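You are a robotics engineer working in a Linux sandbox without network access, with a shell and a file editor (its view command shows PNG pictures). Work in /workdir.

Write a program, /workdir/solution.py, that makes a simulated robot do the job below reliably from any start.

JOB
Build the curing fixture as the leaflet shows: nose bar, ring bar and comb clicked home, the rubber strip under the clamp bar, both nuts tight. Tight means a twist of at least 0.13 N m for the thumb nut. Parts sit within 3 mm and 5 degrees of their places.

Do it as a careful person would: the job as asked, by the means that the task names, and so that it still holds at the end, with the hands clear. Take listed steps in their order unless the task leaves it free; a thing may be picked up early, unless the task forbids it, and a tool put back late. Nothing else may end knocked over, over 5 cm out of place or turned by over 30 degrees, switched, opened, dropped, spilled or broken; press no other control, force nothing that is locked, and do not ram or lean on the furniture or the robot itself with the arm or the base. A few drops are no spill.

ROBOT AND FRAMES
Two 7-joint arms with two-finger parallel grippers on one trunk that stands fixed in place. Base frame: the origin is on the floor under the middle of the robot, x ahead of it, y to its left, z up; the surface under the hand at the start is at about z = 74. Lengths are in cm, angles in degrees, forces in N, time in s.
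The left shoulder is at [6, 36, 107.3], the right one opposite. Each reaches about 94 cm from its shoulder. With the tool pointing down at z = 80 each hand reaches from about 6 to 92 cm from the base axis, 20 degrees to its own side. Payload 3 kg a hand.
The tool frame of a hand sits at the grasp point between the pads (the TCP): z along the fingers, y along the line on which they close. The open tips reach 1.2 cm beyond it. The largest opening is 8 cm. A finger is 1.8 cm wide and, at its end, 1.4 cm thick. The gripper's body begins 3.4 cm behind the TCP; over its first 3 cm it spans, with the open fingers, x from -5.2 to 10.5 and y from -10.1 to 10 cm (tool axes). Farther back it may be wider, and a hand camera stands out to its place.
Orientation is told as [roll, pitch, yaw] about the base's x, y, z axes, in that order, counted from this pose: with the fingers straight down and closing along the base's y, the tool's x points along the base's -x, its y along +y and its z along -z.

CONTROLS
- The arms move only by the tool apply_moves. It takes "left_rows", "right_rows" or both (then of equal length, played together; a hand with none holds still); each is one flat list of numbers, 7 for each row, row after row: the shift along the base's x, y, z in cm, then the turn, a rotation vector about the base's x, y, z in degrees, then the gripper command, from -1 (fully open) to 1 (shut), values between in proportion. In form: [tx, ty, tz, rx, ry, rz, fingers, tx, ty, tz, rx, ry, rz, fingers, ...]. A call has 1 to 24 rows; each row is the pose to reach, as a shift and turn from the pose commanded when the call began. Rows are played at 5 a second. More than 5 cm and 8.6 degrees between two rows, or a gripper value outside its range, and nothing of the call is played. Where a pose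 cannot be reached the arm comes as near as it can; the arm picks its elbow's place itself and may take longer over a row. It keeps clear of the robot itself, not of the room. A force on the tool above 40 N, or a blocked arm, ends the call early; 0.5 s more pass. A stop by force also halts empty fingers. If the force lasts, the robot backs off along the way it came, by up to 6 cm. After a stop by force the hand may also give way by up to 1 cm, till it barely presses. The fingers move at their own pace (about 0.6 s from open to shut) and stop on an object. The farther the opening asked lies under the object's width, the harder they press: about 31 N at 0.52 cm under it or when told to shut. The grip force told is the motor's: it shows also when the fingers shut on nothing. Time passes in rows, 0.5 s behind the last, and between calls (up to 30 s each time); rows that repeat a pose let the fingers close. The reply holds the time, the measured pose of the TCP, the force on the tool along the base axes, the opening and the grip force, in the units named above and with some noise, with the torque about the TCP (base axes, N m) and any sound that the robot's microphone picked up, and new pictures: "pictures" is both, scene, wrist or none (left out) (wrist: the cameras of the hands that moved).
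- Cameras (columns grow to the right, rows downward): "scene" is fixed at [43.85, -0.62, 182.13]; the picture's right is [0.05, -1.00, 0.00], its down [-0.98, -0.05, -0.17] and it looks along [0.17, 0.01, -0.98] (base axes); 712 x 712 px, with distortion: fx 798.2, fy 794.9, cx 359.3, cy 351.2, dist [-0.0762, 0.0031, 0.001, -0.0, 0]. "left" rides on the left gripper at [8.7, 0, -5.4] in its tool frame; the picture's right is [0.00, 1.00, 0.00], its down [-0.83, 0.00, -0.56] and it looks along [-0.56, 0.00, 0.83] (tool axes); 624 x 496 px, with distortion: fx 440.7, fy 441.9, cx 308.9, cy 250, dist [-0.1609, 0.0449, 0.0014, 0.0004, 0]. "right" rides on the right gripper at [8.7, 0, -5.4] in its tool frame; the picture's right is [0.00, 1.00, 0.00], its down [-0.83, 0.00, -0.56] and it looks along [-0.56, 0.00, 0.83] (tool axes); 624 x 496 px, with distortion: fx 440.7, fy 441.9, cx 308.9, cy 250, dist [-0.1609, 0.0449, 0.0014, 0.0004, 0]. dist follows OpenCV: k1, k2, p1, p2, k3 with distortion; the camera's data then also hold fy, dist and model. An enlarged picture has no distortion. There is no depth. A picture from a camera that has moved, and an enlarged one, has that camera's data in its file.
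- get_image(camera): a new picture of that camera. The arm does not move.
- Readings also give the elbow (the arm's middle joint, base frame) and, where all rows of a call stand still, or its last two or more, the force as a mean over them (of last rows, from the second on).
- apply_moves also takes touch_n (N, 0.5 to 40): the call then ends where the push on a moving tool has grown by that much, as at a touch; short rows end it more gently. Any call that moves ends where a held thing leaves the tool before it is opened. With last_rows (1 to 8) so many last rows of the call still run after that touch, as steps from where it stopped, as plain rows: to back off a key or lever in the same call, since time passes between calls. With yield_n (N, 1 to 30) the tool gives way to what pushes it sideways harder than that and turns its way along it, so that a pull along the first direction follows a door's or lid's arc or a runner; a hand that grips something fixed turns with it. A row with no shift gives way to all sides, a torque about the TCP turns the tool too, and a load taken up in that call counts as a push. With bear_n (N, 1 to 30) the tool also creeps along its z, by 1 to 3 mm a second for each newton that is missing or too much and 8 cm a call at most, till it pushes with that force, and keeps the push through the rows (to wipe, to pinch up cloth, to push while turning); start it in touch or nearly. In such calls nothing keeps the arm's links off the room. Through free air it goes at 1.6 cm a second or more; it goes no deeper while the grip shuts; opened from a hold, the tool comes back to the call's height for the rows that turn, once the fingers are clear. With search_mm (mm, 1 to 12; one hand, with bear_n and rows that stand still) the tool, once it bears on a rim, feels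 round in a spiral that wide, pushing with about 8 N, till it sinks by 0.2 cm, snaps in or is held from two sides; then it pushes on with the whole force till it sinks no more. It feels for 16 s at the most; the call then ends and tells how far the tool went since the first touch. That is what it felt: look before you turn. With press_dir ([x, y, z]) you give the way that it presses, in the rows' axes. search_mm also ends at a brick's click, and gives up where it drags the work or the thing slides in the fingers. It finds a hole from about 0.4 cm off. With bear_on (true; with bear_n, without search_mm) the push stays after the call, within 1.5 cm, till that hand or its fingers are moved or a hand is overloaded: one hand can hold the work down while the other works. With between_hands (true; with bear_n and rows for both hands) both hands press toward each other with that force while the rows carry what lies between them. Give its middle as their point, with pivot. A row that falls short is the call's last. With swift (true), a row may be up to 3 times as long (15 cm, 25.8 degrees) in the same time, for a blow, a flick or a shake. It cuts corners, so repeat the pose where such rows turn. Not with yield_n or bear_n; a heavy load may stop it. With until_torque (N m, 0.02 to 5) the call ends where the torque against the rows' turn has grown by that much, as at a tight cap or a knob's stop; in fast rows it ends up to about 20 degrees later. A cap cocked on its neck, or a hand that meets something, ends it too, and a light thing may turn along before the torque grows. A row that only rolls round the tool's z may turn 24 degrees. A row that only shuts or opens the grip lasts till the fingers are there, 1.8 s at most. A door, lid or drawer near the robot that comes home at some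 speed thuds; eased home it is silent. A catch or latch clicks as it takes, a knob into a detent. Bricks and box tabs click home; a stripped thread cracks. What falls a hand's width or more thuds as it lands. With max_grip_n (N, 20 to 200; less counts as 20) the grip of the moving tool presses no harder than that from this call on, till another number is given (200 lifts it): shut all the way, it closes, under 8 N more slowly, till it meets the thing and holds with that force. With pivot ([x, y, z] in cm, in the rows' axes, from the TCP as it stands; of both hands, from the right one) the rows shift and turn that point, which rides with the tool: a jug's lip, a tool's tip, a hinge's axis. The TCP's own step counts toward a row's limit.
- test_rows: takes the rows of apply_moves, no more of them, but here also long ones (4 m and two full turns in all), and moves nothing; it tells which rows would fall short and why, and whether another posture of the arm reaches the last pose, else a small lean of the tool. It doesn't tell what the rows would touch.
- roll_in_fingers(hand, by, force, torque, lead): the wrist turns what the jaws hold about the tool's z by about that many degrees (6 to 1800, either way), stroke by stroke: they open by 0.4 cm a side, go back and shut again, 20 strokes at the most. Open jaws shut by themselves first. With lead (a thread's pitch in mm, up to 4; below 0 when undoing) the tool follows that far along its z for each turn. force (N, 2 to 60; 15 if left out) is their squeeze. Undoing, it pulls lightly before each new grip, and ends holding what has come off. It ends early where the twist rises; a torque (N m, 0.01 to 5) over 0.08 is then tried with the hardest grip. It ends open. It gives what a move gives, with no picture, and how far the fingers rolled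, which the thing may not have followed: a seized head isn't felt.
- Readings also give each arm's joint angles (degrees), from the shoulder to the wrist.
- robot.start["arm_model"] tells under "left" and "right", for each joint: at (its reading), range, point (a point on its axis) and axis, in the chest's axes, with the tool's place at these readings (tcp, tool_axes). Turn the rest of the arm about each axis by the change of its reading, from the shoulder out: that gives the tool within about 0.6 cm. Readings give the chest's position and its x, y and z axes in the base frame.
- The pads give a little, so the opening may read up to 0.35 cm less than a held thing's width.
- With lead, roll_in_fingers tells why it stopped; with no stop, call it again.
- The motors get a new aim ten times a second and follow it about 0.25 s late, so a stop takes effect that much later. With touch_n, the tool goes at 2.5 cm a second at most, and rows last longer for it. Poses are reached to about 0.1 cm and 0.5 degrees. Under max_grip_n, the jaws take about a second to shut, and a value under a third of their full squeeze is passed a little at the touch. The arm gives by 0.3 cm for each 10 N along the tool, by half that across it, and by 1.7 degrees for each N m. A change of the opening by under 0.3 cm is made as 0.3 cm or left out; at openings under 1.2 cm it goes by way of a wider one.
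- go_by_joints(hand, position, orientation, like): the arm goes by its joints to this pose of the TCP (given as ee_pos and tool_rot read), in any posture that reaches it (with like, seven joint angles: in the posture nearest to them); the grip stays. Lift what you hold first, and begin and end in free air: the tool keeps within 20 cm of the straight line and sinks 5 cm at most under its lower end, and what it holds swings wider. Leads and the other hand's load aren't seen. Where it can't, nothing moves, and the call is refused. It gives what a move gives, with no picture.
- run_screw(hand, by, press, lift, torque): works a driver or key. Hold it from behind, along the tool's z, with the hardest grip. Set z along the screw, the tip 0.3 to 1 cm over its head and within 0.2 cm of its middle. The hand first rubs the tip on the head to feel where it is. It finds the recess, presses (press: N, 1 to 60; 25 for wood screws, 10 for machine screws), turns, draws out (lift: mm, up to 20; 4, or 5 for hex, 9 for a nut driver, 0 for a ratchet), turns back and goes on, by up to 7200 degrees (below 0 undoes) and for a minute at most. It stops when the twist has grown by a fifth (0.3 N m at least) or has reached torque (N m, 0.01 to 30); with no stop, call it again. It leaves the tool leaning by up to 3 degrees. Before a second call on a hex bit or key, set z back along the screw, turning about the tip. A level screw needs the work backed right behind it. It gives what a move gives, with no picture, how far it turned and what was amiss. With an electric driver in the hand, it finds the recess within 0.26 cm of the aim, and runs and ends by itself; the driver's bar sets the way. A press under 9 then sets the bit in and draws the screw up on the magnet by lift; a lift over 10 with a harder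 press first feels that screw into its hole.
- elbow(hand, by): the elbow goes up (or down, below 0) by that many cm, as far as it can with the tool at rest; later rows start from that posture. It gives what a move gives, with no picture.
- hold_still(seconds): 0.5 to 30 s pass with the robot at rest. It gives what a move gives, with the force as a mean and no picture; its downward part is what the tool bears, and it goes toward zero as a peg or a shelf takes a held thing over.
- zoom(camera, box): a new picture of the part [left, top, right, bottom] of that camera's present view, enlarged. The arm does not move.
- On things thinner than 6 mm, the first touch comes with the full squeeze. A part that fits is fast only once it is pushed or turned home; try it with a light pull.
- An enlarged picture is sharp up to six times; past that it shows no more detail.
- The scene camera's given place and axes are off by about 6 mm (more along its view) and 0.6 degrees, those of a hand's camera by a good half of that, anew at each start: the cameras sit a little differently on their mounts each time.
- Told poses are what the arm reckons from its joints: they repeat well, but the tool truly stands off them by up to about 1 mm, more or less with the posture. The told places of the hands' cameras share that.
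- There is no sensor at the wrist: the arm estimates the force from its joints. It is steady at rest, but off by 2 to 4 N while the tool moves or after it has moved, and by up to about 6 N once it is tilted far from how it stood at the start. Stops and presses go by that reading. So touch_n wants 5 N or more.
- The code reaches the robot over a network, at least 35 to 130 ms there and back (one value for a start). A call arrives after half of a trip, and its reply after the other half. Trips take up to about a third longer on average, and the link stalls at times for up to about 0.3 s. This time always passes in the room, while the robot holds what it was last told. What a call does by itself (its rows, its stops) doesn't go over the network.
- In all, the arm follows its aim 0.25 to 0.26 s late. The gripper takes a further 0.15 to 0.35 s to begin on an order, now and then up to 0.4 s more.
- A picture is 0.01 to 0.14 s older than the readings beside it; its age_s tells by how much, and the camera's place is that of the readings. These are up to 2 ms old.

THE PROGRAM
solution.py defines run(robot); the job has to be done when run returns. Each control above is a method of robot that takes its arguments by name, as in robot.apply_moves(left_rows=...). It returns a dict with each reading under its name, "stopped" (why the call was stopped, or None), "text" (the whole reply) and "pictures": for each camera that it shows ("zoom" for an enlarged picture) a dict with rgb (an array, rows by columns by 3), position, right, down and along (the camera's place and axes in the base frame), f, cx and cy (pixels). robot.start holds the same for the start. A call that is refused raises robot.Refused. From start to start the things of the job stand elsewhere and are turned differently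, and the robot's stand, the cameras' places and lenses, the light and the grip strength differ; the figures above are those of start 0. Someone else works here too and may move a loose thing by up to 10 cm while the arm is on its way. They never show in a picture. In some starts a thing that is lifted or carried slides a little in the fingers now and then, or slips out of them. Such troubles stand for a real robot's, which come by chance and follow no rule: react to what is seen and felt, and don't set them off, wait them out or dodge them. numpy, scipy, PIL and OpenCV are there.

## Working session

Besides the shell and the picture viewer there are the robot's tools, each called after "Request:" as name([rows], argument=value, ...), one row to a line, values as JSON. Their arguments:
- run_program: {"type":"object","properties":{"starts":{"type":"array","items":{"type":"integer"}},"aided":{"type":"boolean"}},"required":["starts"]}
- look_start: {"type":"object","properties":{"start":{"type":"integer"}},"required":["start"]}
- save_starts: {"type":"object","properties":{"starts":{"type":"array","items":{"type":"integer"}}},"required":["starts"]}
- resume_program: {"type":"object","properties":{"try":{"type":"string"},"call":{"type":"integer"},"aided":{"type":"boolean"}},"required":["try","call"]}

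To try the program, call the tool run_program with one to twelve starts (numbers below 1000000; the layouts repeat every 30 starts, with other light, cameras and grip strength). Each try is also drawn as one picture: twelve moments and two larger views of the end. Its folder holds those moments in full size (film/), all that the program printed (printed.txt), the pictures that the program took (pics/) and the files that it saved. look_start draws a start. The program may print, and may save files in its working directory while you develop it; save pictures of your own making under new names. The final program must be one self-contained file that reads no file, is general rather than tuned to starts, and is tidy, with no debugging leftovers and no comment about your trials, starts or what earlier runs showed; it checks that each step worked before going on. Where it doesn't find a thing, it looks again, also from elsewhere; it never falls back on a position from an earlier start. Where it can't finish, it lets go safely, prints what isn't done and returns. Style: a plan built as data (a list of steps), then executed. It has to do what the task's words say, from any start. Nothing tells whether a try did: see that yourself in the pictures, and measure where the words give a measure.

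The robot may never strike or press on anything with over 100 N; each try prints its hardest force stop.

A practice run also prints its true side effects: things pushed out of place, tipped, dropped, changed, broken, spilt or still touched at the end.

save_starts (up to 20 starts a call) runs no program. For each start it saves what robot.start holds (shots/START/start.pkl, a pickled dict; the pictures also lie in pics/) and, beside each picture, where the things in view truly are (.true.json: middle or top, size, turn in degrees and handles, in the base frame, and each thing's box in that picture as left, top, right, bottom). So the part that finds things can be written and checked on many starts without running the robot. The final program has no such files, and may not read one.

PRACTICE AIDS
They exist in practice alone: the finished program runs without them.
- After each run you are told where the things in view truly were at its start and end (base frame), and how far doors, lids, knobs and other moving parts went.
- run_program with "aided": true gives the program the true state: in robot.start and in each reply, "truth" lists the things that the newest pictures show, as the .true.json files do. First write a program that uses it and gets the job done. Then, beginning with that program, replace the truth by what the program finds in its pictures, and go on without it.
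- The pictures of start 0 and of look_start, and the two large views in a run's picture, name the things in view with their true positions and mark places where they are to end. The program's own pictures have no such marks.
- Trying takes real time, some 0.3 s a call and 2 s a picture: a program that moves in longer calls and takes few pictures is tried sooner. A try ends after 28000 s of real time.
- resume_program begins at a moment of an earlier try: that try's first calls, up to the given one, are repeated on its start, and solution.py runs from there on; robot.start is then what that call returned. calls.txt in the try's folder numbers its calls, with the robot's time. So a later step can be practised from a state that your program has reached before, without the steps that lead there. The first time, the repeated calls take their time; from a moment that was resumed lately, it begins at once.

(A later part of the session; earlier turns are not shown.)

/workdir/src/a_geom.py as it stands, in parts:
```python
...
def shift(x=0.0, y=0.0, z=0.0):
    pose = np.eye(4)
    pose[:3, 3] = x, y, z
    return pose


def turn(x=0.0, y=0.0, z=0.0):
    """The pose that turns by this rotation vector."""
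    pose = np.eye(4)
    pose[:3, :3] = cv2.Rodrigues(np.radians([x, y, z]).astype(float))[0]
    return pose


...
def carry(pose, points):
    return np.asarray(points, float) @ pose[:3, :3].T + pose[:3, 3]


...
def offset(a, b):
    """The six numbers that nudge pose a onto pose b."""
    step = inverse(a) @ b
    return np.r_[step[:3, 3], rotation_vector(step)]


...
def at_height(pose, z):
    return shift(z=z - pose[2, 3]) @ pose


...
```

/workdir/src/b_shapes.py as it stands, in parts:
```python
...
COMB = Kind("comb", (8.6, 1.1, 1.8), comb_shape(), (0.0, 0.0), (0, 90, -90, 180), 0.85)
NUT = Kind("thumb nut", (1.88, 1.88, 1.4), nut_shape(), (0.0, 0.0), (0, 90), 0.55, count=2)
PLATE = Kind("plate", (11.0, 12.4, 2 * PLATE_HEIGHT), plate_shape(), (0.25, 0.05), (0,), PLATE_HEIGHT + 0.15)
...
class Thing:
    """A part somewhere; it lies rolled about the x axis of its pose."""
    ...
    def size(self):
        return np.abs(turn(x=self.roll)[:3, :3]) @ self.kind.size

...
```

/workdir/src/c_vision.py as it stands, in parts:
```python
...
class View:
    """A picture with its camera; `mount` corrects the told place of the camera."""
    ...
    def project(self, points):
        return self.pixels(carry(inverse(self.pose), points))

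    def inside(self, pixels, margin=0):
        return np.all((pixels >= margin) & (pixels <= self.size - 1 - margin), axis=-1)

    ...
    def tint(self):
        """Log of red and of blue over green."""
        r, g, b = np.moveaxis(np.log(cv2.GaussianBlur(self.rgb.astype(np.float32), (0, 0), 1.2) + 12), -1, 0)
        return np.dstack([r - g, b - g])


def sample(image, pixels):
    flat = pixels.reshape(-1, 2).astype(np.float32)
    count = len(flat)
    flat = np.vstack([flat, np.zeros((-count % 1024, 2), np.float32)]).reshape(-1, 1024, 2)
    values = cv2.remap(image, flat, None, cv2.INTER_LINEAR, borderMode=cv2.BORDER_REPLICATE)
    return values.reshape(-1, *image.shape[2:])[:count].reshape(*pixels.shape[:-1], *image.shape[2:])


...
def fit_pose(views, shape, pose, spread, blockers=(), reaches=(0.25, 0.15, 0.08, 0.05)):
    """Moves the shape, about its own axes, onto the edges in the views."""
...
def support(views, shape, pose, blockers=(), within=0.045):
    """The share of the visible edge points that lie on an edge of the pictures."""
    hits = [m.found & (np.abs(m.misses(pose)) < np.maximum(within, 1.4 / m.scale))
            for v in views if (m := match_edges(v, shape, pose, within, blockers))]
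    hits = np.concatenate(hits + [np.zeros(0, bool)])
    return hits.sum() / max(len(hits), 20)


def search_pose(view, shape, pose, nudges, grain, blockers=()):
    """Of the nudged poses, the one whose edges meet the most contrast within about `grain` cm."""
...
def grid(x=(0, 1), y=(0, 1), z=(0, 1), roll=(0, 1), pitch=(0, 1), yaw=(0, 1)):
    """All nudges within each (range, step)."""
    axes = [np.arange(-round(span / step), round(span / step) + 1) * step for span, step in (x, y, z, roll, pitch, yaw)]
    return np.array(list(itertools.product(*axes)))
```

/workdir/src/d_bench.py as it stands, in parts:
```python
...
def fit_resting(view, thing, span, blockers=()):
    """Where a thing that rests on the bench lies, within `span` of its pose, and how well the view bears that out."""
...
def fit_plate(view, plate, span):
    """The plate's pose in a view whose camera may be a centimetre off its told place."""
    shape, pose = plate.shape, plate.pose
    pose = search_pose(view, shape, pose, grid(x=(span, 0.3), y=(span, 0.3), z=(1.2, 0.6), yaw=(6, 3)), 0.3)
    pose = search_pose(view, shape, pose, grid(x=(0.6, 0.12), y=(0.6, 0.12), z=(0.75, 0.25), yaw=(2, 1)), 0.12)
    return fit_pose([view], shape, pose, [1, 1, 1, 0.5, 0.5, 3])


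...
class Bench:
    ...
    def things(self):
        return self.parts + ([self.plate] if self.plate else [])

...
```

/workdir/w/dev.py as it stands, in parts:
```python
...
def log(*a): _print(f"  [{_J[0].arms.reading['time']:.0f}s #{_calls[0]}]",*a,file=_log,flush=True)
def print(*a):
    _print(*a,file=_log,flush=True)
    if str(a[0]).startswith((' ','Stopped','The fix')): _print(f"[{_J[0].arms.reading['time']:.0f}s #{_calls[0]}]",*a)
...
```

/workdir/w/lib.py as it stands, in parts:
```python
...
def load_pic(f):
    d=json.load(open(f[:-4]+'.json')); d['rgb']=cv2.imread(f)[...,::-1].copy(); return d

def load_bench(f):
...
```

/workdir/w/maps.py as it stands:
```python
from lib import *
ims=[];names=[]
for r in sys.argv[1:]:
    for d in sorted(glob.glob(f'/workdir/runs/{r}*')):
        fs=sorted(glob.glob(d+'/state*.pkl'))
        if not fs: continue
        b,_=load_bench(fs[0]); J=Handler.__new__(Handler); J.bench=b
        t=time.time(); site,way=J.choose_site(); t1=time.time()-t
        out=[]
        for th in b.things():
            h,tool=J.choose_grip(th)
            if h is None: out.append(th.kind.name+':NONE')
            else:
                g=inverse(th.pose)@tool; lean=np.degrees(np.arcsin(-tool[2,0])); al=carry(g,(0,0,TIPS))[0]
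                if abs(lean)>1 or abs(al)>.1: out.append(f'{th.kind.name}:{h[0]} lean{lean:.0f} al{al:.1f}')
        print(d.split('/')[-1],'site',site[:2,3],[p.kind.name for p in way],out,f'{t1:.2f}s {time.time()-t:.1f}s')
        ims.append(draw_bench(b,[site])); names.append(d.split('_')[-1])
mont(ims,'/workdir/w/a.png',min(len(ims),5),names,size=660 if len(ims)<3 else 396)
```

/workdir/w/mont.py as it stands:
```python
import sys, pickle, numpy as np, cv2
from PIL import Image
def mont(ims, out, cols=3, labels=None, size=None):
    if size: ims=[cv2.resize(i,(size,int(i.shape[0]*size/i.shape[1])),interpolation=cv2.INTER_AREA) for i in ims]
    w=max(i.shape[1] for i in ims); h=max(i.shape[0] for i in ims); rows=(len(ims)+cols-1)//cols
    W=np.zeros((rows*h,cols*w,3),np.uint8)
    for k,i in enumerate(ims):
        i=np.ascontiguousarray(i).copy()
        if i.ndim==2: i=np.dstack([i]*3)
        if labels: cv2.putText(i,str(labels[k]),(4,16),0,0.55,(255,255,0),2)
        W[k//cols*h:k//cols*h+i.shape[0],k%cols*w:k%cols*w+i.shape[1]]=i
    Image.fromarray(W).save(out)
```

Request:
run_program(starts=[17,18,19,21,22,23,24,25,26,27,29])

```text
start 17: the program ran to its end; ended at 28 s after 24 calls; force stops 0; side effects: none; picture: runs/028_start17/film.png
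truly, at the start (base frame, cm): fixture plate middle [61.1, 2.6, 76.6], turned -176.0 degrees; rubber strip middle [57.5, 19.2, 74.4], turned 28.0 degrees; clamp bar middle [63.0, 25.9, 74.4], turned 10.0 degrees; slotted nose bar middle [42.6, 22.1, 74.4], turned -147.0 degrees; brass ring bar middle [41.2, 8.0, 74.4], turned -75.0 degrees; cord comb middle [53.4, -11.2, 74.5], turned -13.0 degrees; thumb nut middle [61.9, -8.7, 74.7], turned -65.0 degrees; thumb nut middle [51.8, 1.3, 74.7], turned 78.0 degrees; blue connector middle [59.0, 48.0, 77.2], turned -90.0 degrees; beige connector middle [59.0, 51.2, 77.2], turned -90.0 degrees; blue connector middle [59.0, 54.4, 77.2], turned -90.0 degrees; teal connector middle [59.0, 57.6, 77.2], turned -90.0 degrees; connector rack middle [59.0, 56.0, 74.8], turned -90.0 degrees; beige connector middle [59.0, 60.8, 77.2], turned -90.0 degrees; holder knob middle [68.5, 60.0, 75.4], turned -90.0 degrees; leaflet middle [84.3, 9.9, 87.3], turned -100.0 degrees
truly, at the end (base frame, cm): fixture plate middle [61.1, 2.6, 76.6], turned -176.0 degrees; rubber strip middle [57.5, 19.2, 74.4], turned 28.0 degrees; clamp bar middle [63.0, 25.9, 74.4], turned 10.0 degrees; slotted nose bar middle [42.6, 22.1, 74.4], turned -147.0 degrees; brass ring bar middle [41.2, 8.0, 74.4], turned -75.0 degrees; cord comb middle [53.4, -11.2, 74.5], turned -13.0 degrees; thumb nut middle [61.9, -8.7, 74.7], turned -65.0 degrees; thumb nut middle [51.8, 1.3, 74.7], turned 78.0 degrees; connector rack middle [59.0, 56.0, 74.8], turned -90.0 degrees; leaflet middle [84.3, 9.9, 87.3], turned -100.0 degrees
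[28s #24] The fixture is built.

start 18: the program ran to its end; ended at 27 s after 25 calls; force stops 0; side effects: none; picture: runs/028_start18/film.png
truly, at the start (base frame, cm): fixture plate middle [59.5, 4.7, 76.6], turned 62.0 degrees; rubber strip middle [60.0, 28.4, 74.4], turned 126.0 degrees; clamp bar middle [75.4, 26.5, 74.4], turned 157.0 degrees; slotted nose bar middle [46.2, 1.2, 74.4], turned 77.0 degrees; brass ring bar middle [63.1, 18.6, 74.4], turned -161.0 degrees; cord comb middle [55.3, -12.6, 74.5], turned 19.0 degrees; thumb nut middle [43.8, 18.5, 74.7], turned -77.0 degrees; thumb nut middle [62.8, -17.4, 74.7], turned -161.0 degrees; blue connector middle [59.0, 43.0, 77.2], turned -90.0 degrees; beige connector middle [59.0, 46.2, 77.2], turned -90.0 degrees; blue connector middle [59.0, 49.4, 77.2], turned -90.0 degrees; teal connector middle [59.0, 52.6, 77.2], turned -90.0 degrees; connector rack middle [59.0, 51.0, 74.8], turned -90.0 degrees; beige connector middle [59.0, 55.8, 77.2], turned -90.0 degrees; teal connector middle [59.0, 59.0, 77.2], turned -90.0 degrees; leaflet middle [84.2, -1.6, 87.3], turned -101.0 degrees
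truly, at the end (base frame, cm): fixture plate middle [59.5, 4.7, 76.6], turned 62.0 degrees; rubber strip middle [60.0, 28.4, 74.4], turned 126.0 degrees; clamp bar middle [75.4, 26.5, 74.4], turned 157.0 degrees; slotted nose bar middle [46.2, 1.2, 74.4], turned 77.0 degrees; brass ring bar middle [63.1, 18.6, 74.4], turned -161.0 degrees; cord comb middle [55.3, -12.6, 74.5], turned 19.0 degrees; thumb nut middle [43.8, 18.5, 74.7], turned -77.0 degrees; thumb nut middle [62.8, -17.4, 74.7], turned -161.0 degrees; blue connector middle [59.0, 43.0, 77.2], turned -90.0 degrees; beige connector middle [59.0, 46.2, 77.2], turned -90.0 degrees; blue connector middle [59.0, 49.4, 77.2], turned -90.0 degrees; teal connector middle [59.0, 52.6, 77.2], turned -90.0 degrees; leaflet middle [84.2, -1.6, 87.3], turned -101.0 degrees; connector rack middle [59.0, 51.0, 74.8], turned -90.0 degrees; beige connector middle [59.0, 55.8, 77.2], turned -90.0 degrees; holder knob middle [68.5, 55.0, 75.4], turned -90.0 degrees
[27s #25] The fixture is built.

start 19: the program ran to its end; ended at 26 s after 24 calls; force stops 0; side effects: none; picture: runs/028_start19/film.png
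truly, at the start (base frame, cm): fixture plate middle [78.0, -4.4, 76.6], turned -75.0 degrees; rubber strip middle [56.8, 0.1, 74.4], turned 114.0 degrees; clamp bar middle [79.5, 14.4, 74.4], turned -139.0 degrees; slotted nose bar middle [80.0, -23.7, 74.4], turned -147.0 degrees; brass ring bar middle [65.3, 8.9, 74.4], turned 77.0 degrees; cord comb middle [57.8, -14.2, 74.5], turned -66.0 degrees; thumb nut middle [63.5, -21.7, 74.7], turned -80.0 degrees; thumb nut middle [65.5, -7.1, 74.7], turned -33.0 degrees; blue connector middle [74.0, 38.0, 77.2], turned -90.0 degrees; beige connector middle [74.0, 41.2, 77.2], turned -90.0 degrees; blue connector middle [74.0, 44.4, 77.2], turned -90.0 degrees; teal connector middle [74.0, 47.6, 77.2], turned -90.0 degrees; connector rack middle [74.0, 46.0, 74.8], turned -90.0 degrees; beige connector middle [74.0, 50.8, 77.2], turned -90.0 degrees; teal connector middle [74.0, 54.0, 77.2], turned -90.0 degrees; holder knob middle [83.5, 50.0, 75.4], turned -90.0 degrees
truly, at the end (base frame, cm): fixture plate middle [78.0, -4.4, 76.6], turned -75.0 degrees; rubber strip middle [56.8, 0.1, 74.4], turned 114.0 degrees; clamp bar middle [79.5, 14.4, 74.4], turned -139.0 degrees; slotted nose bar middle [80.0, -23.7, 74.4], turned -147.0 degrees; brass ring bar middle [65.3, 8.9, 74.4], turned 77.0 degrees; cord comb middle [57.8, -14.2, 74.5], turned -66.0 degrees; thumb nut middle [63.5, -21.7, 74.7], turned -80.0 degrees; thumb nut middle [65.5, -7.1, 74.7], turned -33.0 degrees; blue connector middle [74.0, 38.0, 77.2], turned -90.0 degrees; beige connector middle [74.0, 41.2, 77.2], turned -90.0 degrees; connector rack middle [74.0, 46.0, 74.8], turned -90.0 degrees; leaflet middle [98.8, -13.0, 87.3], turned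 -85.0 degrees
[26s #24] The fixture is built.

start 21: the program ran to its end; ended at 27 s after 24 calls; force stops 0; side effects: none; picture: runs/028_start21/film.png
truly, at the start (base frame, cm): fixture plate middle [63.1, -3.9, 76.6], turned 108.0 degrees; rubber strip middle [63.7, 11.8, 74.4], turned 2.0 degrees; clamp bar middle [76.5, 12.5, 74.4], turned -80.0 degrees; slotted nose bar middle [64.6, -28.0, 74.4], turned -149.0 degrees; brass ring bar middle [68.4, 20.3, 74.4], turned -135.0 degrees; cord comb middle [77.5, -15.7, 74.5], turned 133.0 degrees; thumb nut middle [74.7, -5.9, 74.7], turned 7.0 degrees; thumb nut middle [67.2, -15.1, 74.7], turned -77.0 degrees; blue connector middle [74.0, 38.0, 77.2], turned -90.0 degrees; beige connector middle [74.0, 41.2, 77.2], turned -90.0 degrees; blue connector middle [74.0, 44.4, 77.2], turned -90.0 degrees; teal connector middle [74.0, 47.6, 77.2], turned -90.0 degrees; connector rack middle [74.0, 46.0, 74.8], turned -90.0 degrees
truly, at the end (base frame, cm): fixture plate middle [63.1, -3.9, 76.6], turned 108.0 degrees; rubber strip middle [63.7, 11.8, 74.4], turned 2.0 degrees; clamp bar middle [76.5, 12.5, 74.4], turned -80.0 degrees; slotted nose bar middle [64.6, -28.0, 74.4], turned -149.0 degrees; brass ring bar middle [68.4, 20.3, 74.4], turned -135.0 degrees; cord comb middle [77.5, -15.7, 74.5], turned 133.0 degrees; thumb nut middle [74.7, -5.9, 74.7], turned 7.0 degrees; thumb nut middle [67.2, -15.1, 74.7], turned -77.0 degrees; blue connector middle [74.0, 38.0, 77.2], turned -90.0 degrees; beige connector middle [74.0, 41.2, 77.2], turned -90.0 degrees; blue connector middle [74.0, 44.4, 77.2], turned -90.0 degrees; teal connector middle [74.0, 47.6, 77.2], turned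 -90.0 degrees; connector rack middle [74.0, 46.0, 74.8], turned -90.0 degrees; holder knob middle [83.5, 50.0, 75.4], turned -90.0 degrees; leaflet middle [100.1, -13.5, 87.3], turned -82.0 degrees
[27s #24] The fixture is built.

start 22: the program ran to its end; ended at 46 s after 41 calls; force stops 0; side effects: none; picture: runs/028_start22/film.png
truly, at the start (base frame, cm): fixture plate middle [47.4, -18.8, 76.6], turned -102.0 degrees; rubber strip middle [59.2, -16.2, 74.4], turned -107.0 degrees; clamp bar middle [35.9, -1.4, 74.4], turned 56.0 degrees; slotted nose bar middle [57.9, 9.0, 74.4], turned -98.0 degrees; brass ring bar middle [54.7, 20.9, 74.4], turned 54.0 degrees; cord comb middle [50.0, 2.0, 74.5], turned -69.0 degrees; thumb nut middle [44.7, -6.2, 74.7], turned 49.0 degrees; thumb nut middle [60.2, -2.2, 74.7], turned 151.0 degrees; blue connector middle [59.0, 33.0, 77.2], turned -90.0 degrees; beige connector middle [59.0, 36.2, 77.2], turned -90.0 degrees; blue connector middle [59.0, 39.4, 77.2], turned -90.0 degrees; teal connector middle [59.0, 42.6, 77.2], turned -90.0 degrees; connector rack middle [59.0, 41.0, 74.8], turned -90.0 degrees; beige connector middle [59.0, 45.8, 77.2], turned -90.0 degrees; teal connector middle [59.0, 49.0, 77.2], turned -90.0 degrees; holder knob middle [68.5, 45.0, 75.4], turned -90.0 degrees
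truly, at the end (base frame, cm): fixture plate middle [47.4, -18.8, 76.6], turned -102.0 degrees; rubber strip middle [59.2, -16.2, 74.4], turned -107.0 degrees; clamp bar middle [35.9, -1.4, 74.4], turned 56.0 degrees; slotted nose bar middle [57.9, 9.0, 74.4], turned -98.0 degrees; brass ring bar middle [54.7, 20.9, 74.4], turned 54.0 degrees; cord comb middle [50.0, 2.0, 74.5], turned -69.0 degrees; thumb nut middle [44.7, -6.2, 74.7], turned 49.0 degrees; thumb nut middle [60.2, -2.2, 74.7], turned 151.0 degrees; blue connector middle [59.0, 33.0, 77.2], turned -90.0 degrees; beige connector middle [59.0, 36.2, 77.2], turned -90.0 degrees; blue connector middle [59.0, 39.4, 77.2], turned -90.0 degrees
[46s #41] The fixture is built.

start 23: the program ran to its end; ended at 28 s after 27 calls; force stops 0; side effects: none; picture: runs/028_start23/film.png
truly, at the start (base frame, cm): fixture plate middle [47.2, -0.8, 76.6], turned -95.0 degrees; rubber strip middle [53.5, 16.2, 74.4], turned 167.0 degrees; clamp bar middle [65.6, 27.0, 74.4], turned 91.0 degrees; slotted nose bar middle [60.3, -15.5, 74.4], turned 5.0 degrees; brass ring bar middle [43.0, 13.8, 74.4], turned -56.0 degrees; cord comb middle [59.4, 6.5, 74.5], turned -39.0 degrees; thumb nut middle [67.7, -7.9, 74.7], turned 95.0 degrees; thumb nut middle [59.9, -5.0, 74.7], turned 59.0 degrees; leaflet middle [84.0, -0.9, 87.3], turned -88.0 degrees; blue connector middle [59.0, 43.0, 77.2], turned -90.0 degrees; beige connector middle [59.0, 46.2, 77.2], turned -90.0 degrees; blue connector middle [59.0, 49.4, 77.2], turned -90.0 degrees; teal connector middle [59.0, 52.6, 77.2], turned -90.0 degrees; connector rack middle [59.0, 51.0, 74.8], turned -90.0 degrees; beige connector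 middle [59.0, 55.8, 77.2], turned -90.0 degrees
truly, at the end (base frame, cm): fixture plate middle [47.2, -0.8, 76.6], turned -95.0 degrees; rubber strip middle [53.5, 16.2, 74.4], turned 167.0 degrees; clamp bar middle [65.6, 27.0, 74.4], turned 91.0 degrees; slotted nose bar middle [60.3, -15.5, 74.4], turned 5.0 degrees; brass ring bar middle [43.0, 13.8, 74.4], turned -56.0 degrees; cord comb middle [59.4, 6.5, 74.5], turned -39.0 degrees; thumb nut middle [67.7, -7.9, 74.7], turned 95.0 degrees; thumb nut middle [59.9, -5.0, 74.7], turned 59.0 degrees; blue connector middle [59.0, 43.0, 77.2], turned -90.0 degrees; beige connector middle [59.0, 46.2, 77.2], turned -90.0 degrees; blue connector middle [59.0, 49.4, 77.2], turned -90.0 degrees; leaflet middle [84.0, -0.9, 87.3], turned -88.0 degrees; connector rack middle [59.0, 51.0, 74.8], turned -90.0 degrees
[28s #27] The fixture is built.

start 24: the program ran to its end; ended at 29 s after 25 calls; force stops 0; side effects: none; picture: runs/028_start24/film.png
truly, at the start (base frame, cm): fixture plate middle [45.7, 0.0, 76.6], turned 47.0 degrees; rubber strip middle [68.3, 0.7, 74.4], turned 87.0 degrees; clamp bar middle [70.0, 30.6, 74.4], turned 39.0 degrees; slotted nose bar middle [54.3, -12.7, 74.4], turned -154.0 degrees; brass ring bar middle [54.4, 16.5, 74.4], turned 16.0 degrees; cord comb middle [59.4, -19.8, 74.5], turned -162.0 degrees; thumb nut middle [56.8, 0.9, 74.7], turned 96.0 degrees; thumb nut middle [42.5, -12.9, 74.7], turned -116.0 degrees; blue connector middle [59.0, 43.0, 77.2], turned -90.0 degrees; beige connector middle [59.0, 46.2, 77.2], turned -90.0 degrees; blue connector middle [59.0, 49.4, 77.2], turned -90.0 degrees; teal connector middle [59.0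, 52.6, 77.2], turned -90.0 degrees; connector rack middle [59.0, 51.0, 74.8], turned -90.0 degrees; beige connector middle [59.0, 55.8, 77.2], turned -90.0 degrees; teal connector middle [59.0, 59.0, 77.2], turned -90.0 degrees; holder knob middle [68.5, 55.0, 75.4], turned -90.0 degrees
truly, at the end (base frame, cm): fixture plate middle [45.7, 0.0, 76.6], turned 47.0 degrees; rubber strip middle [68.3, 0.7, 74.4], turned 87.0 degrees; clamp bar middle [70.0, 30.6, 74.4], turned 39.0 degrees; slotted nose bar middle [54.3, -12.7, 74.4], turned -154.0 degrees; brass ring bar middle [54.4, 16.5, 74.4], turned 16.0 degrees; cord comb middle [59.4, -19.8, 74.5], turned -162.0 degrees; thumb nut middle [56.8, 0.9, 74.7], turned 96.0 degrees; thumb nut middle [42.5, -12.9, 74.7], turned -116.0 degrees; blue connector middle [59.0, 43.0, 77.2], turned -90.0 degrees; beige connector middle [59.0, 46.2, 77.2], turned -90.0 degrees; blue connector middle [59.0, 49.4, 77.2], turned -90.0 degrees; teal connector middle [59.0, 52.6, 77.2], turned -90.0 degrees; connector rack middle [59.0, 51.0, 74.8], turned -90.0 degrees; beige connector middle [59.0, 55.8, 77.2], turned -90.0 degrees; leaflet middle [86.0, 1.4, 87.3], turned -89.0 degrees
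[29s #25] The fixture is built.

start 25: the program ran to its end; ended at 26 s after 25 calls; force stops 0; side effects: none; picture: runs/028_start25/film.png
truly, at the start (base frame, cm): fixture plate middle [49.7, -16.7, 76.6], turned -14.0 degrees; rubber strip middle [66.2, -10.6, 74.4], turned 179.0 degrees; clamp bar middle [56.6, -3.3, 74.4], turned -168.0 degrees; slotted nose bar middle [64.0, -30.6, 74.4], turned 54.0 degrees; brass ring bar middle [66.0, 7.1, 74.4], turned 70.0 degrees; cord comb middle [53.4, 8.2, 74.5], turned -144.0 degrees; thumb nut middle [48.4, -36.0, 74.7], turned 177.0 degrees; thumb nut middle [59.2, -15.4, 74.7], turned -147.0 degrees; blue connector middle [59.0, 33.0, 77.2], turned -90.0 degrees; beige connector middle [59.0, 36.2, 77.2], turned -90.0 degrees; blue connector middle [59.0, 39.4, 77.2], turned -90.0 degrees; teal connector middle [59.0, 42.6, 77.2], turned -90.0 degrees; connector rack middle [59.0, 41.0, 74.8], turned -90.0 degrees
truly, at the end (base frame, cm): fixture plate middle [49.7, -16.7, 76.6], turned -14.0 degrees; rubber strip middle [66.2, -10.6, 74.4], turned 179.0 degrees; clamp bar middle [56.6, -3.3, 74.4], turned -168.0 degrees; slotted nose bar middle [64.0, -30.6, 74.4], turned 54.0 degrees; brass ring bar middle [66.0, 7.1, 74.4], turned 70.0 degrees; cord comb middle [53.4, 8.2, 74.5], turned -144.0 degrees; thumb nut middle [48.4, -36.0, 74.7], turned 177.0 degrees; thumb nut middle [59.2, -15.4, 74.7], turned -147.0 degrees; blue connector middle [59.0, 33.0, 77.2], turned -90.0 degrees; connector rack middle [59.0, 41.0, 74.8], turned -90.0 degrees; leaflet middle [85.0, -13.3, 87.3], turned -96.0 degrees; leaflet middle [86.4, 61.0, 87.3], turned -90.0 degrees
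[26s #25] The fixture is built.

start 26: the program ran to its end; ended at 27 s after 25 calls; force stops 0; side effects: none; picture: runs/028_start26/film.png
truly, at the start (base frame, cm): fixture plate middle [67.5, 1.0, 76.6], turned -90.0 degrees; rubber strip middle [72.6, 25.0, 74.4], turned 64.0 degrees; clamp bar middle [80.6, 25.4, 74.4], turned 119.0 degrees; slotted nose bar middle [46.3, -0.2, 74.4], turned 119.0 degrees; brass ring bar middle [79.2, 8.1, 74.4], turned -63.0 degrees; cord comb middle [65.8, -18.0, 74.5], turned 52.0 degrees; thumb nut middle [65.8, 14.4, 74.7], turned 172.0 degrees; thumb nut middle [66.4, -10.9, 74.7], turned -119.0 degrees; blue connector middle [69.0, 43.0, 77.2], turned -90.0 degrees; beige connector middle [69.0, 46.2, 77.2], turned -90.0 degrees; blue connector middle [69.0, 49.4, 77.2], turned -90.0 degrees; teal connector middle [69.0, 52.6, 77.2], turned -90.0 degrees; connector rack middle [69.0, 51.0, 74.8], turned -90.0 degrees; beige connector middle [69.0, 55.8, 77.2], turned -90.0 degrees
truly, at the end (base frame, cm): fixture plate middle [67.5, 1.0, 76.6], turned -90.0 degrees; rubber strip middle [72.6, 25.0, 74.4], turned 64.0 degrees; clamp bar middle [80.6, 25.4, 74.4], turned 119.0 degrees; slotted nose bar middle [46.3, -0.2, 74.4], turned 119.0 degrees; brass ring bar middle [79.2, 8.1, 74.4], turned -63.0 degrees; cord comb middle [65.8, -18.0, 74.5], turned 52.0 degrees; thumb nut middle [65.8, 14.4, 74.7], turned 172.0 degrees; thumb nut middle [66.4, -10.9, 74.7], turned -119.0 degrees; connector rack middle [69.0, 51.0, 74.8], turned -90.0 degrees; leaflet middle [95.0, -5.3, 87.3], turned -87.0 degrees
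[27s #25] The fixture is built.

start 27: the program ran to its end; ended at 27 s after 25 calls; force stops 0; side effects: none; picture: runs/028_start27/film.png
truly, at the start (base frame, cm): fixture plate middle [61.7, -3.3, 76.6], turned 38.0 degrees; rubber strip middle [38.9, 0.4, 74.4], turned -27.0 degrees; clamp bar middle [67.7, 9.5, 74.4], turned -8.0 degrees; slotted nose bar middle [42.9, 9.6, 74.4], turned -19.0 degrees; brass ring bar middle [43.2, -8.6, 74.4], turned 22.0 degrees; cord comb middle [50.1, -3.3, 74.5], turned -92.0 degrees; thumb nut middle [67.6, -20.9, 74.7], turned 93.0 degrees; thumb nut middle [50.1, -26.5, 74.7], turned -116.0 degrees; blue connector middle [59.0, 38.0, 77.2], turned -90.0 degrees; beige connector middle [59.0, 41.2, 77.2], turned -90.0 degrees; leaflet middle [86.9, -8.7, 87.3], turned -91.0 degrees
truly, at the end (base frame, cm): fixture plate middle [61.7, -3.3, 76.6], turned 38.0 degrees; rubber strip middle [38.9, 0.4, 74.4], turned -27.0 degrees; clamp bar middle [67.7, 9.5, 74.4], turned -8.0 degrees; slotted nose bar middle [42.9, 9.6, 74.4], turned -19.0 degrees; brass ring bar middle [43.2, -8.6, 74.4], turned 22.0 degrees; cord comb middle [50.1, -3.3, 74.5], turned -92.0 degrees; thumb nut middle [67.6, -20.9, 74.7], turned 93.0 degrees; blue connector middle [59.0, 38.0, 77.2], turned -90.0 degrees; beige connector middle [59.0, 41.2, 77.2], turned -90.0 degrees; blue connector middle [59.0, 44.4, 77.2], turned -90.0 degrees; teal connector middle [59.0, 47.6, 77.2], turned -90.0 degrees; connector rack middle [59.0, 46.0, 74.8], turned -90.0 degrees; leaflet middle [86.9, -8.7, 87.3], turned -91.0 degrees
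[27s #25] The fixture is built.

start 29: the program ran to its end; ended at 29 s after 27 calls; force stops 0; side effects: none; picture: runs/028_start29/film.png
truly, at the start (base frame, cm): fixture plate middle [61.4, -8.1, 76.6], turned -164.0 degrees; rubber strip middle [52.5, 8.2, 74.4], turned -94.0 degrees; clamp bar middle [41.2, 5.8, 74.4], turned 24.0 degrees; slotted nose bar middle [38.2, -25.3, 74.4], turned 1.0 degrees; brass ring bar middle [42.8, -13.2, 74.4], turned -64.0 degrees; cord comb middle [47.5, -29.6, 74.5], turned 101.0 degrees; thumb nut middle [64.5, -27.8, 74.7], turned -145.0 degrees; thumb nut middle [54.8, -22.4, 74.7], turned -100.0 degrees; leaflet middle [85.0, -16.1, 87.3], turned -92.0 degrees; blue connector middle [59.0, 33.0, 77.2], turned -90.0 degrees
truly, at the end (base frame, cm): fixture plate middle [61.4, -8.1, 76.6], turned -164.0 degrees; rubber strip middle [52.5, 8.2, 74.4], turned -94.0 degrees; clamp bar middle [41.2, 5.8, 74.4], turned 24.0 degrees; slotted nose bar middle [38.2, -25.3, 74.4], turned 1.0 degrees; brass ring bar middle [42.8, -13.2, 74.4], turned -64.0 degrees; cord comb middle [47.5, -29.6, 74.5], turned 101.0 degrees; thumb nut middle [64.5, -27.8, 74.7], turned -145.0 degrees; thumb nut middle [54.8, -22.4, 74.7], turned -100.0 degrees; beige connector middle [59.0, 36.2, 77.2], turned -90.0 degrees; blue connector middle [59.0, 39.4, 77.2], turned -90.0 degrees; blue connector middle [59.0, 33.0, 77.2], turned -90.0 degrees; teal connector middle [59.0, 42.6, 77.2], turned -90.0 degrees; beige connector middle [59.0, 45.8, 77.2], turned -90.0 degrees; connector rack middle [59.0, 41.0, 74.8], turned -90.0 degrees; holder knob middle [68.5, 45.0, 75.4], turned -90.0 degrees;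 leaflet middle [85.0, -16.1, 87.3], turned -92.0 degrees
[29s #27] The fixture is built.
```

```bash
cd /workdir/w; export OMP_NUM_THREADS=1; python3 maps.py 021_start7 022_ 027_ 028_ 2>&1 | cut -c1-250; python3 - <<'EOF'
import cv2
im=cv2.imread('/workdir/w/a.png'); print(im.shape)
EOF
```

```text
021_start7 site [56.2  0.2] [] ['ring bar:NONE'] 0.10s 0.6s
022_start0 site [51.2 -4.2] [] ['nose bar:r lean15 al-0.0', 'thumb nut:r lean15 al-0.0'] 0.07s 0.6s
022_start11 site [44.4 -1. ] [] [] 0.07s 0.6s
022_start20 site [49.4  0.6] ['ring bar'] ['ring bar:r lean15 al0.0', 'thumb nut:l lean15 al-0.0', 'comb:NONE'] 0.08s 0.6s
022_start28 site [47.  0.] [] ['clamp bar:l lean0 al-2.8'] 0.07s 0.6s
022_start3 site [52.4  2.2] ['ring bar'] [] 0.07s 0.6s
022_start8 site [49.6  0. ] [] ['clamp bar:NONE'] 0.07s 0.6s
027_start1 site [44.8 -2.8] [] ['clamp bar:l lean-15 al0.0'] 0.07s 0.6s
027_start10 site [44.4 12.6] [] ['clamp bar:r lean0 al2.8'] 0.09s 0.6s
027_start12 site [44.6 -3.2] [] ['ring bar:r lean0 al1.5'] 0.07s 0.6s
027_start13 site [41.2 13.4] [] [] 0.07s 0.6s
027_start14 site [44.8 10.4] [] ['clamp bar:NONE'] 0.08s 0.6s
027_start15 site [ 45.2 -12. ] [] ['comb:r lean15 al0.0', 'nose bar:r lean0 al-1.5'] 0.07s 0.6s
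027_start16 site [47.  0.] [] ['ring bar:l lean0 al-1.5'] 0.07s 0.6s
027_start2 site [35.6  4.2] [] [] 0.07s 0.6s
027_start4 site [47.  0.] [] ['ring bar:r lean-15 al2.8'] 0.08s 0.6s
027_start5 site [51.2  0.2] [] ['comb:r lean0 al-1.5', 'nose bar:NONE'] 0.07s 0.6s
027_start6 site [ 35.8 -15.2] [] ['comb:r lean0 al1.5', 'clamp bar:l lean0 al1.5'] 0.08s 0.6s
027_start9 site [49.6 -8.4] [] ['ring bar:l lean0 al-1.5', 'thumb nut:r lean-28 al0.0'] 0.07s 0.6s
028_start17 site [36.2 -8. ] [] [] 0.08s 0.6s
028_start18 site [35.2  2.8] [] [] 0.07s 0.6s
028_start19 site [49.2  0.8] ['rubber strip'] [] 0.07s 0.6s
028_start21 site [51.2  0. ] [] ['rubber strip:l lean0 al-1.5'] 0.09s 0.6s
028_start22 site [38.8 16.6] [] ['rubber strip:r lean0 al1.5'] 0.07s 0.6s
028_start23 site [46.4 -2.8] [] [] 0.07s 0.6s
028_start24 site [43.4  1.2] [] ['rubber strip:NONE'] 0.08s 0.6s
028_start25 site [39.2 -1.6] [] [] 0.08s 0.6s
028_start26 site [57.8  0.2] [] ['ring bar:NONE'] 0.07s 0.6s
028_start27 site [ 35.8 -19.2] [] ['comb:l lean0 al-1.5'] 0.07s 0.6s
028_start29 site [51.4 -6.2] [] [] 0.07s 0.6s
(1512, 1980, 3)
```

View /workdir/w/a.png

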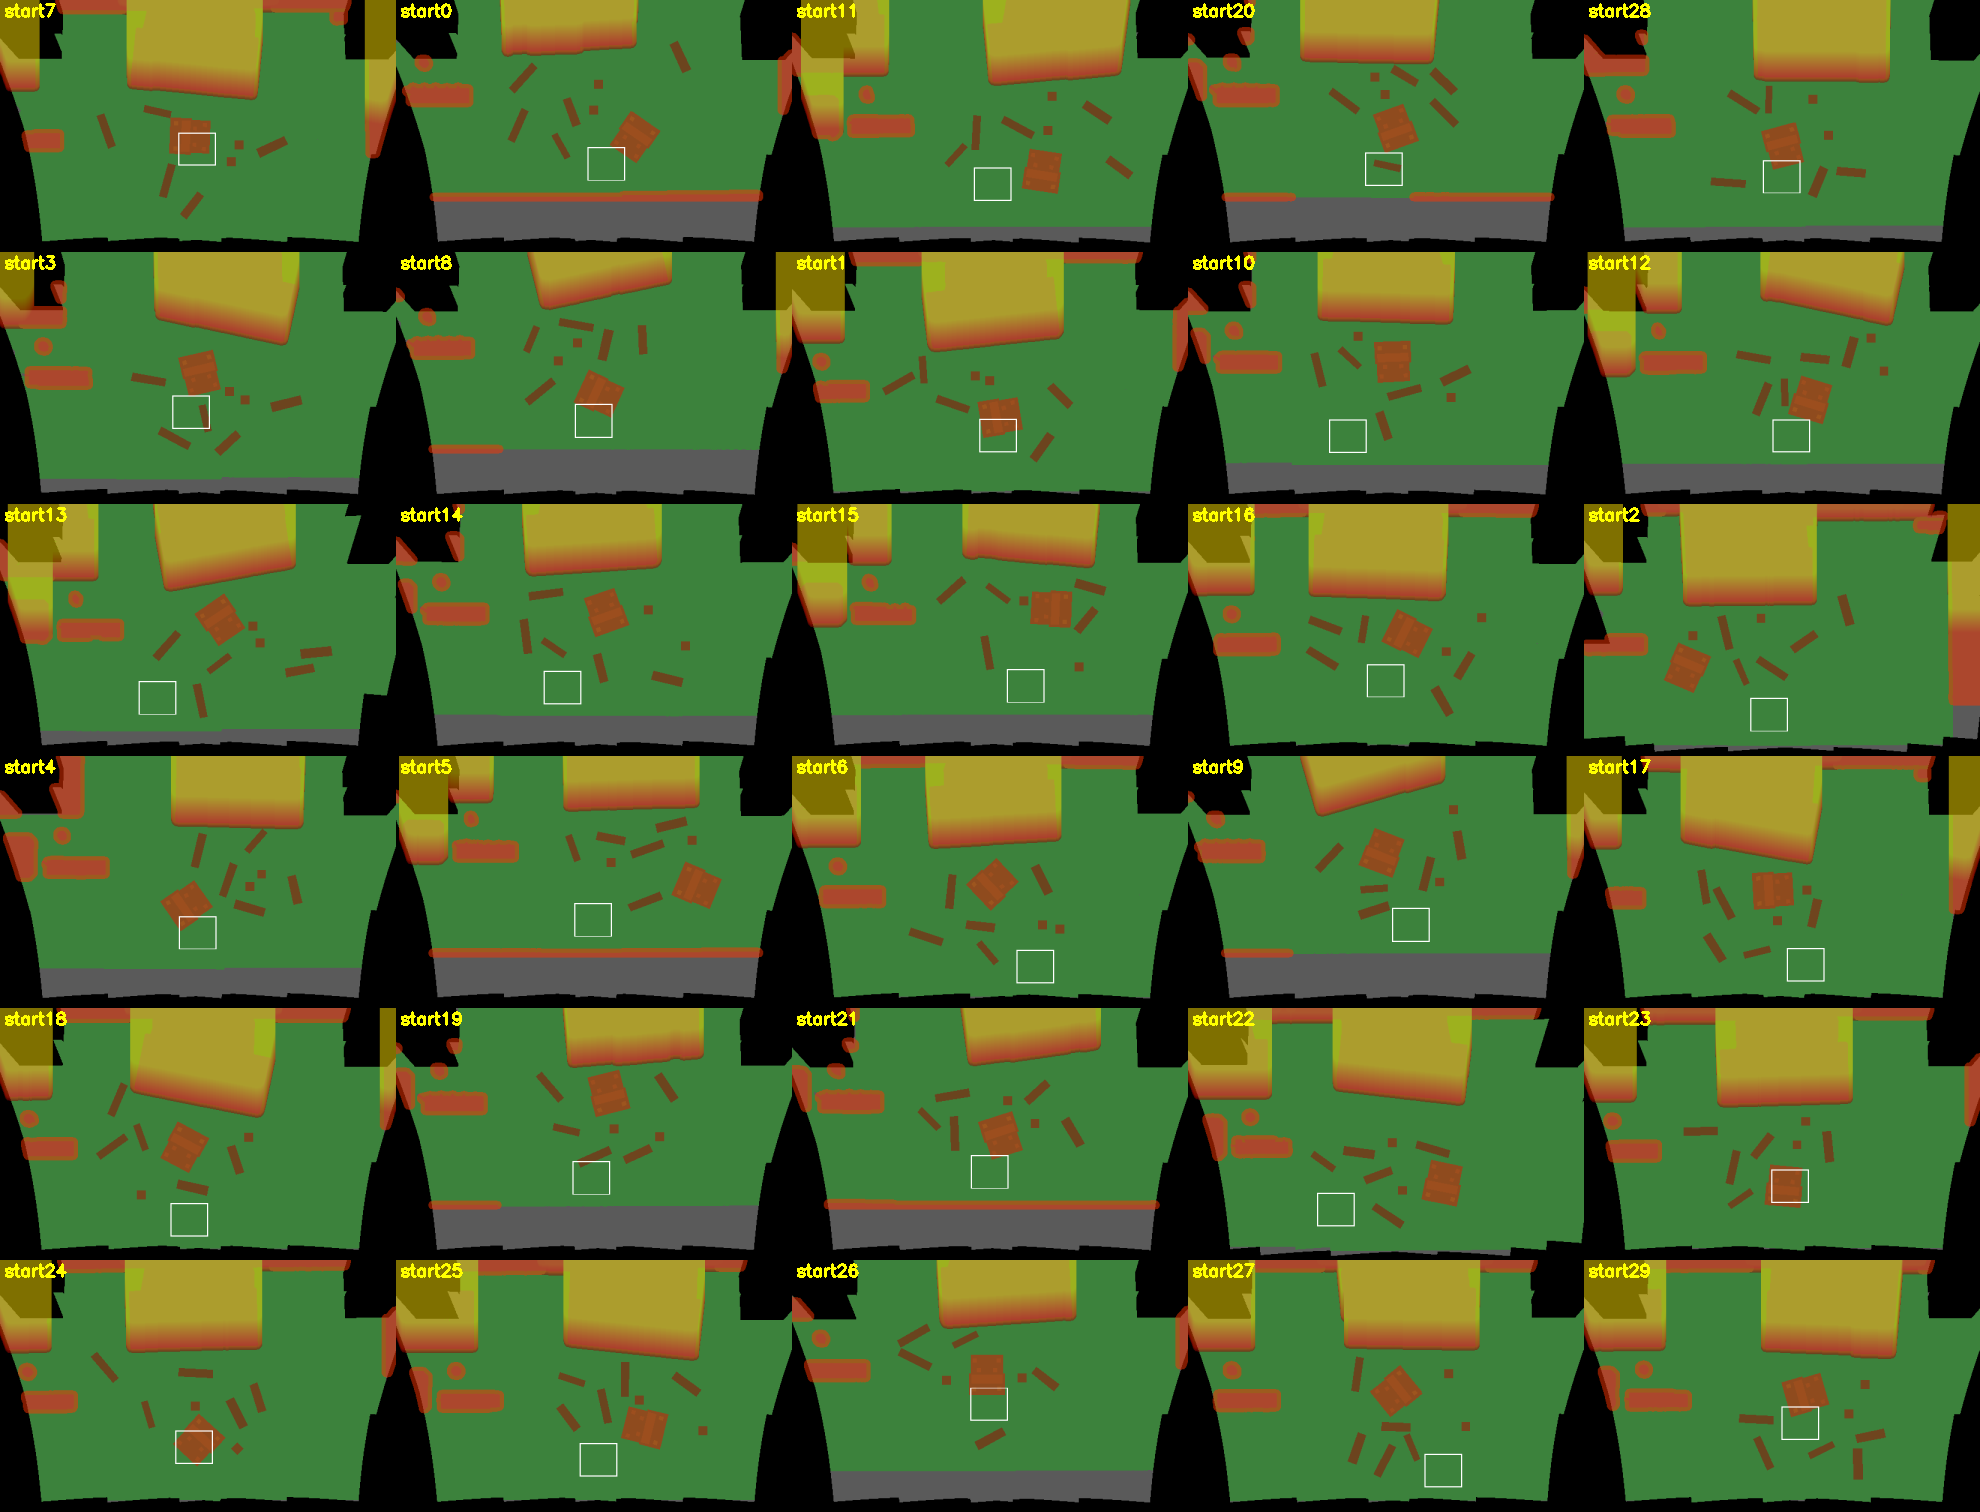

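```bash
cd /workdir/w; export OMP_NUM_THREADS=1; ls ../runs/027_start1/pics | head -30 | tr '\n' ' '; cat > col.py <<'EOF'
from lib import *
R={}
for d in sorted(glob.glob('/workdir/runs/02[78]_start*')):
    b,_=load_bench(sorted(glob.glob(d+'/state*.pkl'))[0])
    for f in sorted(glob.glob(d+'/pics/*_left.png')+glob.glob(d+'/pics/*_right.png')):
        if '/000_' in f: continue
        cam=f[:-4].split('_')[-1]; v=View(load_pic(f),np.eye(4))
        L=np.dstack([v.tint(),np.log(cv2.GaussianBlur(v.rgb.astype(np.float32),(0,0),1.2).mean(2)+12)])
        for t in b.things():
            pts=np.array([(x,y,0) for x in (-3,0,3) for y in (-4,0.5,3.2)]) if t.kind is PLATE else np.array([(.55,0,.7),(-.55,0,.7),(0,.55,.7),(0,-.55,.7)]) if t.kind is NUT else np.array([(x,0,t.size[2]/2) for x in np.linspace(-2,2,9)])
            px=v.project(carry(t.pose,pts))
            if not v.inside(px,60).all() or px[:,1].max()>380: continue
            ring=carry(at_height(t.pose,74),np.array([(np.cos(a),np.sin(a),0) for a in np.linspace(0,6.28,24)])*(11 if t.kind is PLATE else 7))
            be=np.median(sample(L,v.project(ring)),0)
            # best local shift
            best=None
            for dx in range(-12,13,2):
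                for dy in range(-12,13,2):
                    c=sample(L,px+[dx,dy])-be; s=np.linalg.norm(c[:,:2],axis=1).min()
                    if best is None or s>best[0]: best=(s,np.median(c,0))
                    
            c=np.median(sample(L,px),0)-be if t.kind is PLATE else best[1]
            R.setdefault(t.kind.name,[]).append(c)
            R.setdefault('bench abs',[]).append(be)
for k,a in R.items():
    a=np.array(a); print(k,len(a),np.percentile(a,3,0),np.median(a,0),np.percentile(a,97,0))
EOF
python3 col.py
```

```text
000_left.json 000_left.png 000_right.json 000_right.png 000_scene.json 000_scene.png 003_left.json 003_left.png 004_zoom.json 004_zoom.png 005_zoom.json 005_zoom.png 007_zoom.json 007_zoom.png 009_left.json 009_left.png 010_zoom.json 010_zoom.png 011_zoom.json 011_zoom.png 014_left.json 014_left.png 015_zoom.json 015_zoom.png 019_right.json 019_right.png 020_zoom.json 020_zoom.png 021_zoom.json 021_zoom.png rubber strip 55 [ 0.64 -0.42 -0.56] [ 0.7  -0.38 -0.01] [ 0.75 -0.35  0.03]
bench abs 430 [-0.28 -0.16  4.66] [-0.18 -0.09  4.95] [-0.13 -0.02  5.19]
clamp bar 60 [-0.18  0.47 -0.3 ] [-0.15  0.54 -0.16] [-0.11  0.57  0.13]
thumb nut 120 [0.13 0.04 0.12] [0.16 0.12 0.38] [0.19 0.15 0.82]
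ring bar 57 [ 0.21 -0.61 -0.37] [ 0.34 -0.58 -0.03] [ 0.37 -0.22  0.34]
nose bar 50 [0.15 0.11 0.04] [0.18 0.15 0.19] [0.19 0.16 0.37]
comb 54 [0.14 0.05 0.29] [0.18 0.09 0.55] [0.2  0.13 0.65]
plate 34 [ 0.26  0.12 -0.5 ] [ 0.4   0.15 -0.36] [0.48 0.17 0.07]
```

```bash
cd /workdir/w; export OMP_NUM_THREADS=1; cat > fitdbg.py <<'EOF'
from lib import *
v=View(load_pic(glob.glob('/workdir/runs/022_start11/pics/154_*.png')[0]),load_bench('/workdir/runs/022_start11/state0150.pkl')[1]['mount']['right'])
t=Thing(COMB,shift(50.10,-43.26,74.55)@turn(z=52.9),90)
p=search_pose(v,t.shape,t.pose,grid(x=(1.2,.15),y=(1.2,.15),yaw=(6,2)),.12); print(offset(t.pose,p),offset(t.pose,shift(50.4,-43.9,74.55)@turn(z=52.6)))
print(fit_resting(v,t,1.2)[1])
for g in (.06,.09,.12,.2):
    p=search_pose(v,t.shape,t.pose,grid(x=(1.2,.15),y=(1.2,.15),yaw=(6,2)),g); q=fit_pose([v],t.shape,p,[1,1,.3,.2,.2,3]); print(g,offset(t.pose,p),offset(t.pose,q),support([v],t.shape,q))
v=View(load_pic(glob.glob('/workdir/runs/022_start28/pics/028_*.png')[0]),np.eye(4))
t=Thing(PLATE,shift(57.11,-0.58,76.7)@turn(z=105.1))
q=fit_plate(v,t,1.2); print(offset(t.pose,q),support([v],t.shape,q))
EOF
python3 fitdbg.py
```

```text
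Traceback (most recent call last):
  File "/workdir/w/fitdbg.py", line 2, in <module>
    v=View(load_pic(glob.glob('/workdir/runs/022_start11/pics/154_*.png')[0]),load_bench('/workdir/runs/022_start11/state0150.pkl')[1]['mount']['right'])
                    ~~~~~~~~~~~~~~~~~~~~~~~~~~~~~~~~~~~~~~~~~~~~~~~~~~~~~^^^
IndexError: list index out of range
```

```bash
cd /workdir/w; export OMP_NUM_THREADS=1; ls ../runs/022_start11/pics/*.png | xargs -n1 basename | tr '\n' ' ' | cut -c1-900; echo;  ls ../runs/022_start28/pics/*.png | xargs -n1 basename | head -24| tr '\n' ' '; sed -n '150,155p' ../runs/022_start11/calls.txt;  sed -n '26,29p' ../runs/022_start28/calls.txt
```

```text
000_left.png 000_right.png 000_scene.png 003_left.png 006_left.png 007_zoom.png 009_left.png 010_zoom.png 011_zoom.png 012_zoom.png 013_zoom.png 017_right.png 018_zoom.png 019_zoom.png 022_right.png 023_zoom.png 024_zoom.png 026_right.png 027_zoom.png 030_right.png 032_zoom.png 038_right.png 048_right.png 049_zoom.png 053_zoom.png 055_zoom.png 058_zoom.png 061_zoom.png 068_zoom.png 071_zoom.png 073_zoom.png 076_zoom.png 079_zoom.png 087_right.png 093_right.png 097_right.png 110_right.png 112_right.png 124_zoom.png 132_left.png 140_zoom.png 148_left.png 153_left.png 158_left.png 166_left.png 169_left.png 182_zoom.png 186_right.png 187_zoom.png 190_zoom.png 195_right.png 200_left.png 201_zoom.png 204_right.png 217_right.png 222_right.png 230_right.png 234_right.png 242_right.png 246_left.png 254_zoom.png 259_left.png 264_left.png 269_left.png 277_left.png 282_zoom.png 289_right.png 294_rig

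000_left.png 000_right.png 000_scene.png 003_left.png 004_zoom.png 007_left.png 008_zoom.png 009_zoom.png 010_zoom.png 012_left.png 013_zoom.png 014_zoom.png 018_right.png 019_zoom.png 020_zoom.png 022_zoom.png 025_right.png 027_right.png 030_right.png 034_zoom.png 038_right.png 039_zoom.png 043_zoom.png 047_right.png 150 214.9 s apply_moves
151 215.8 s apply_moves
152 219.7 s apply_moves
153 223.2 s apply_moves
154 223.2 s zoom
155 224.6 s apply_moves
26 34.7 s apply_moves
27 38.5 s apply_moves
28 38.6 s zoom
29 42.3 s apply_movesxargs: basename: terminated by signal 13
```

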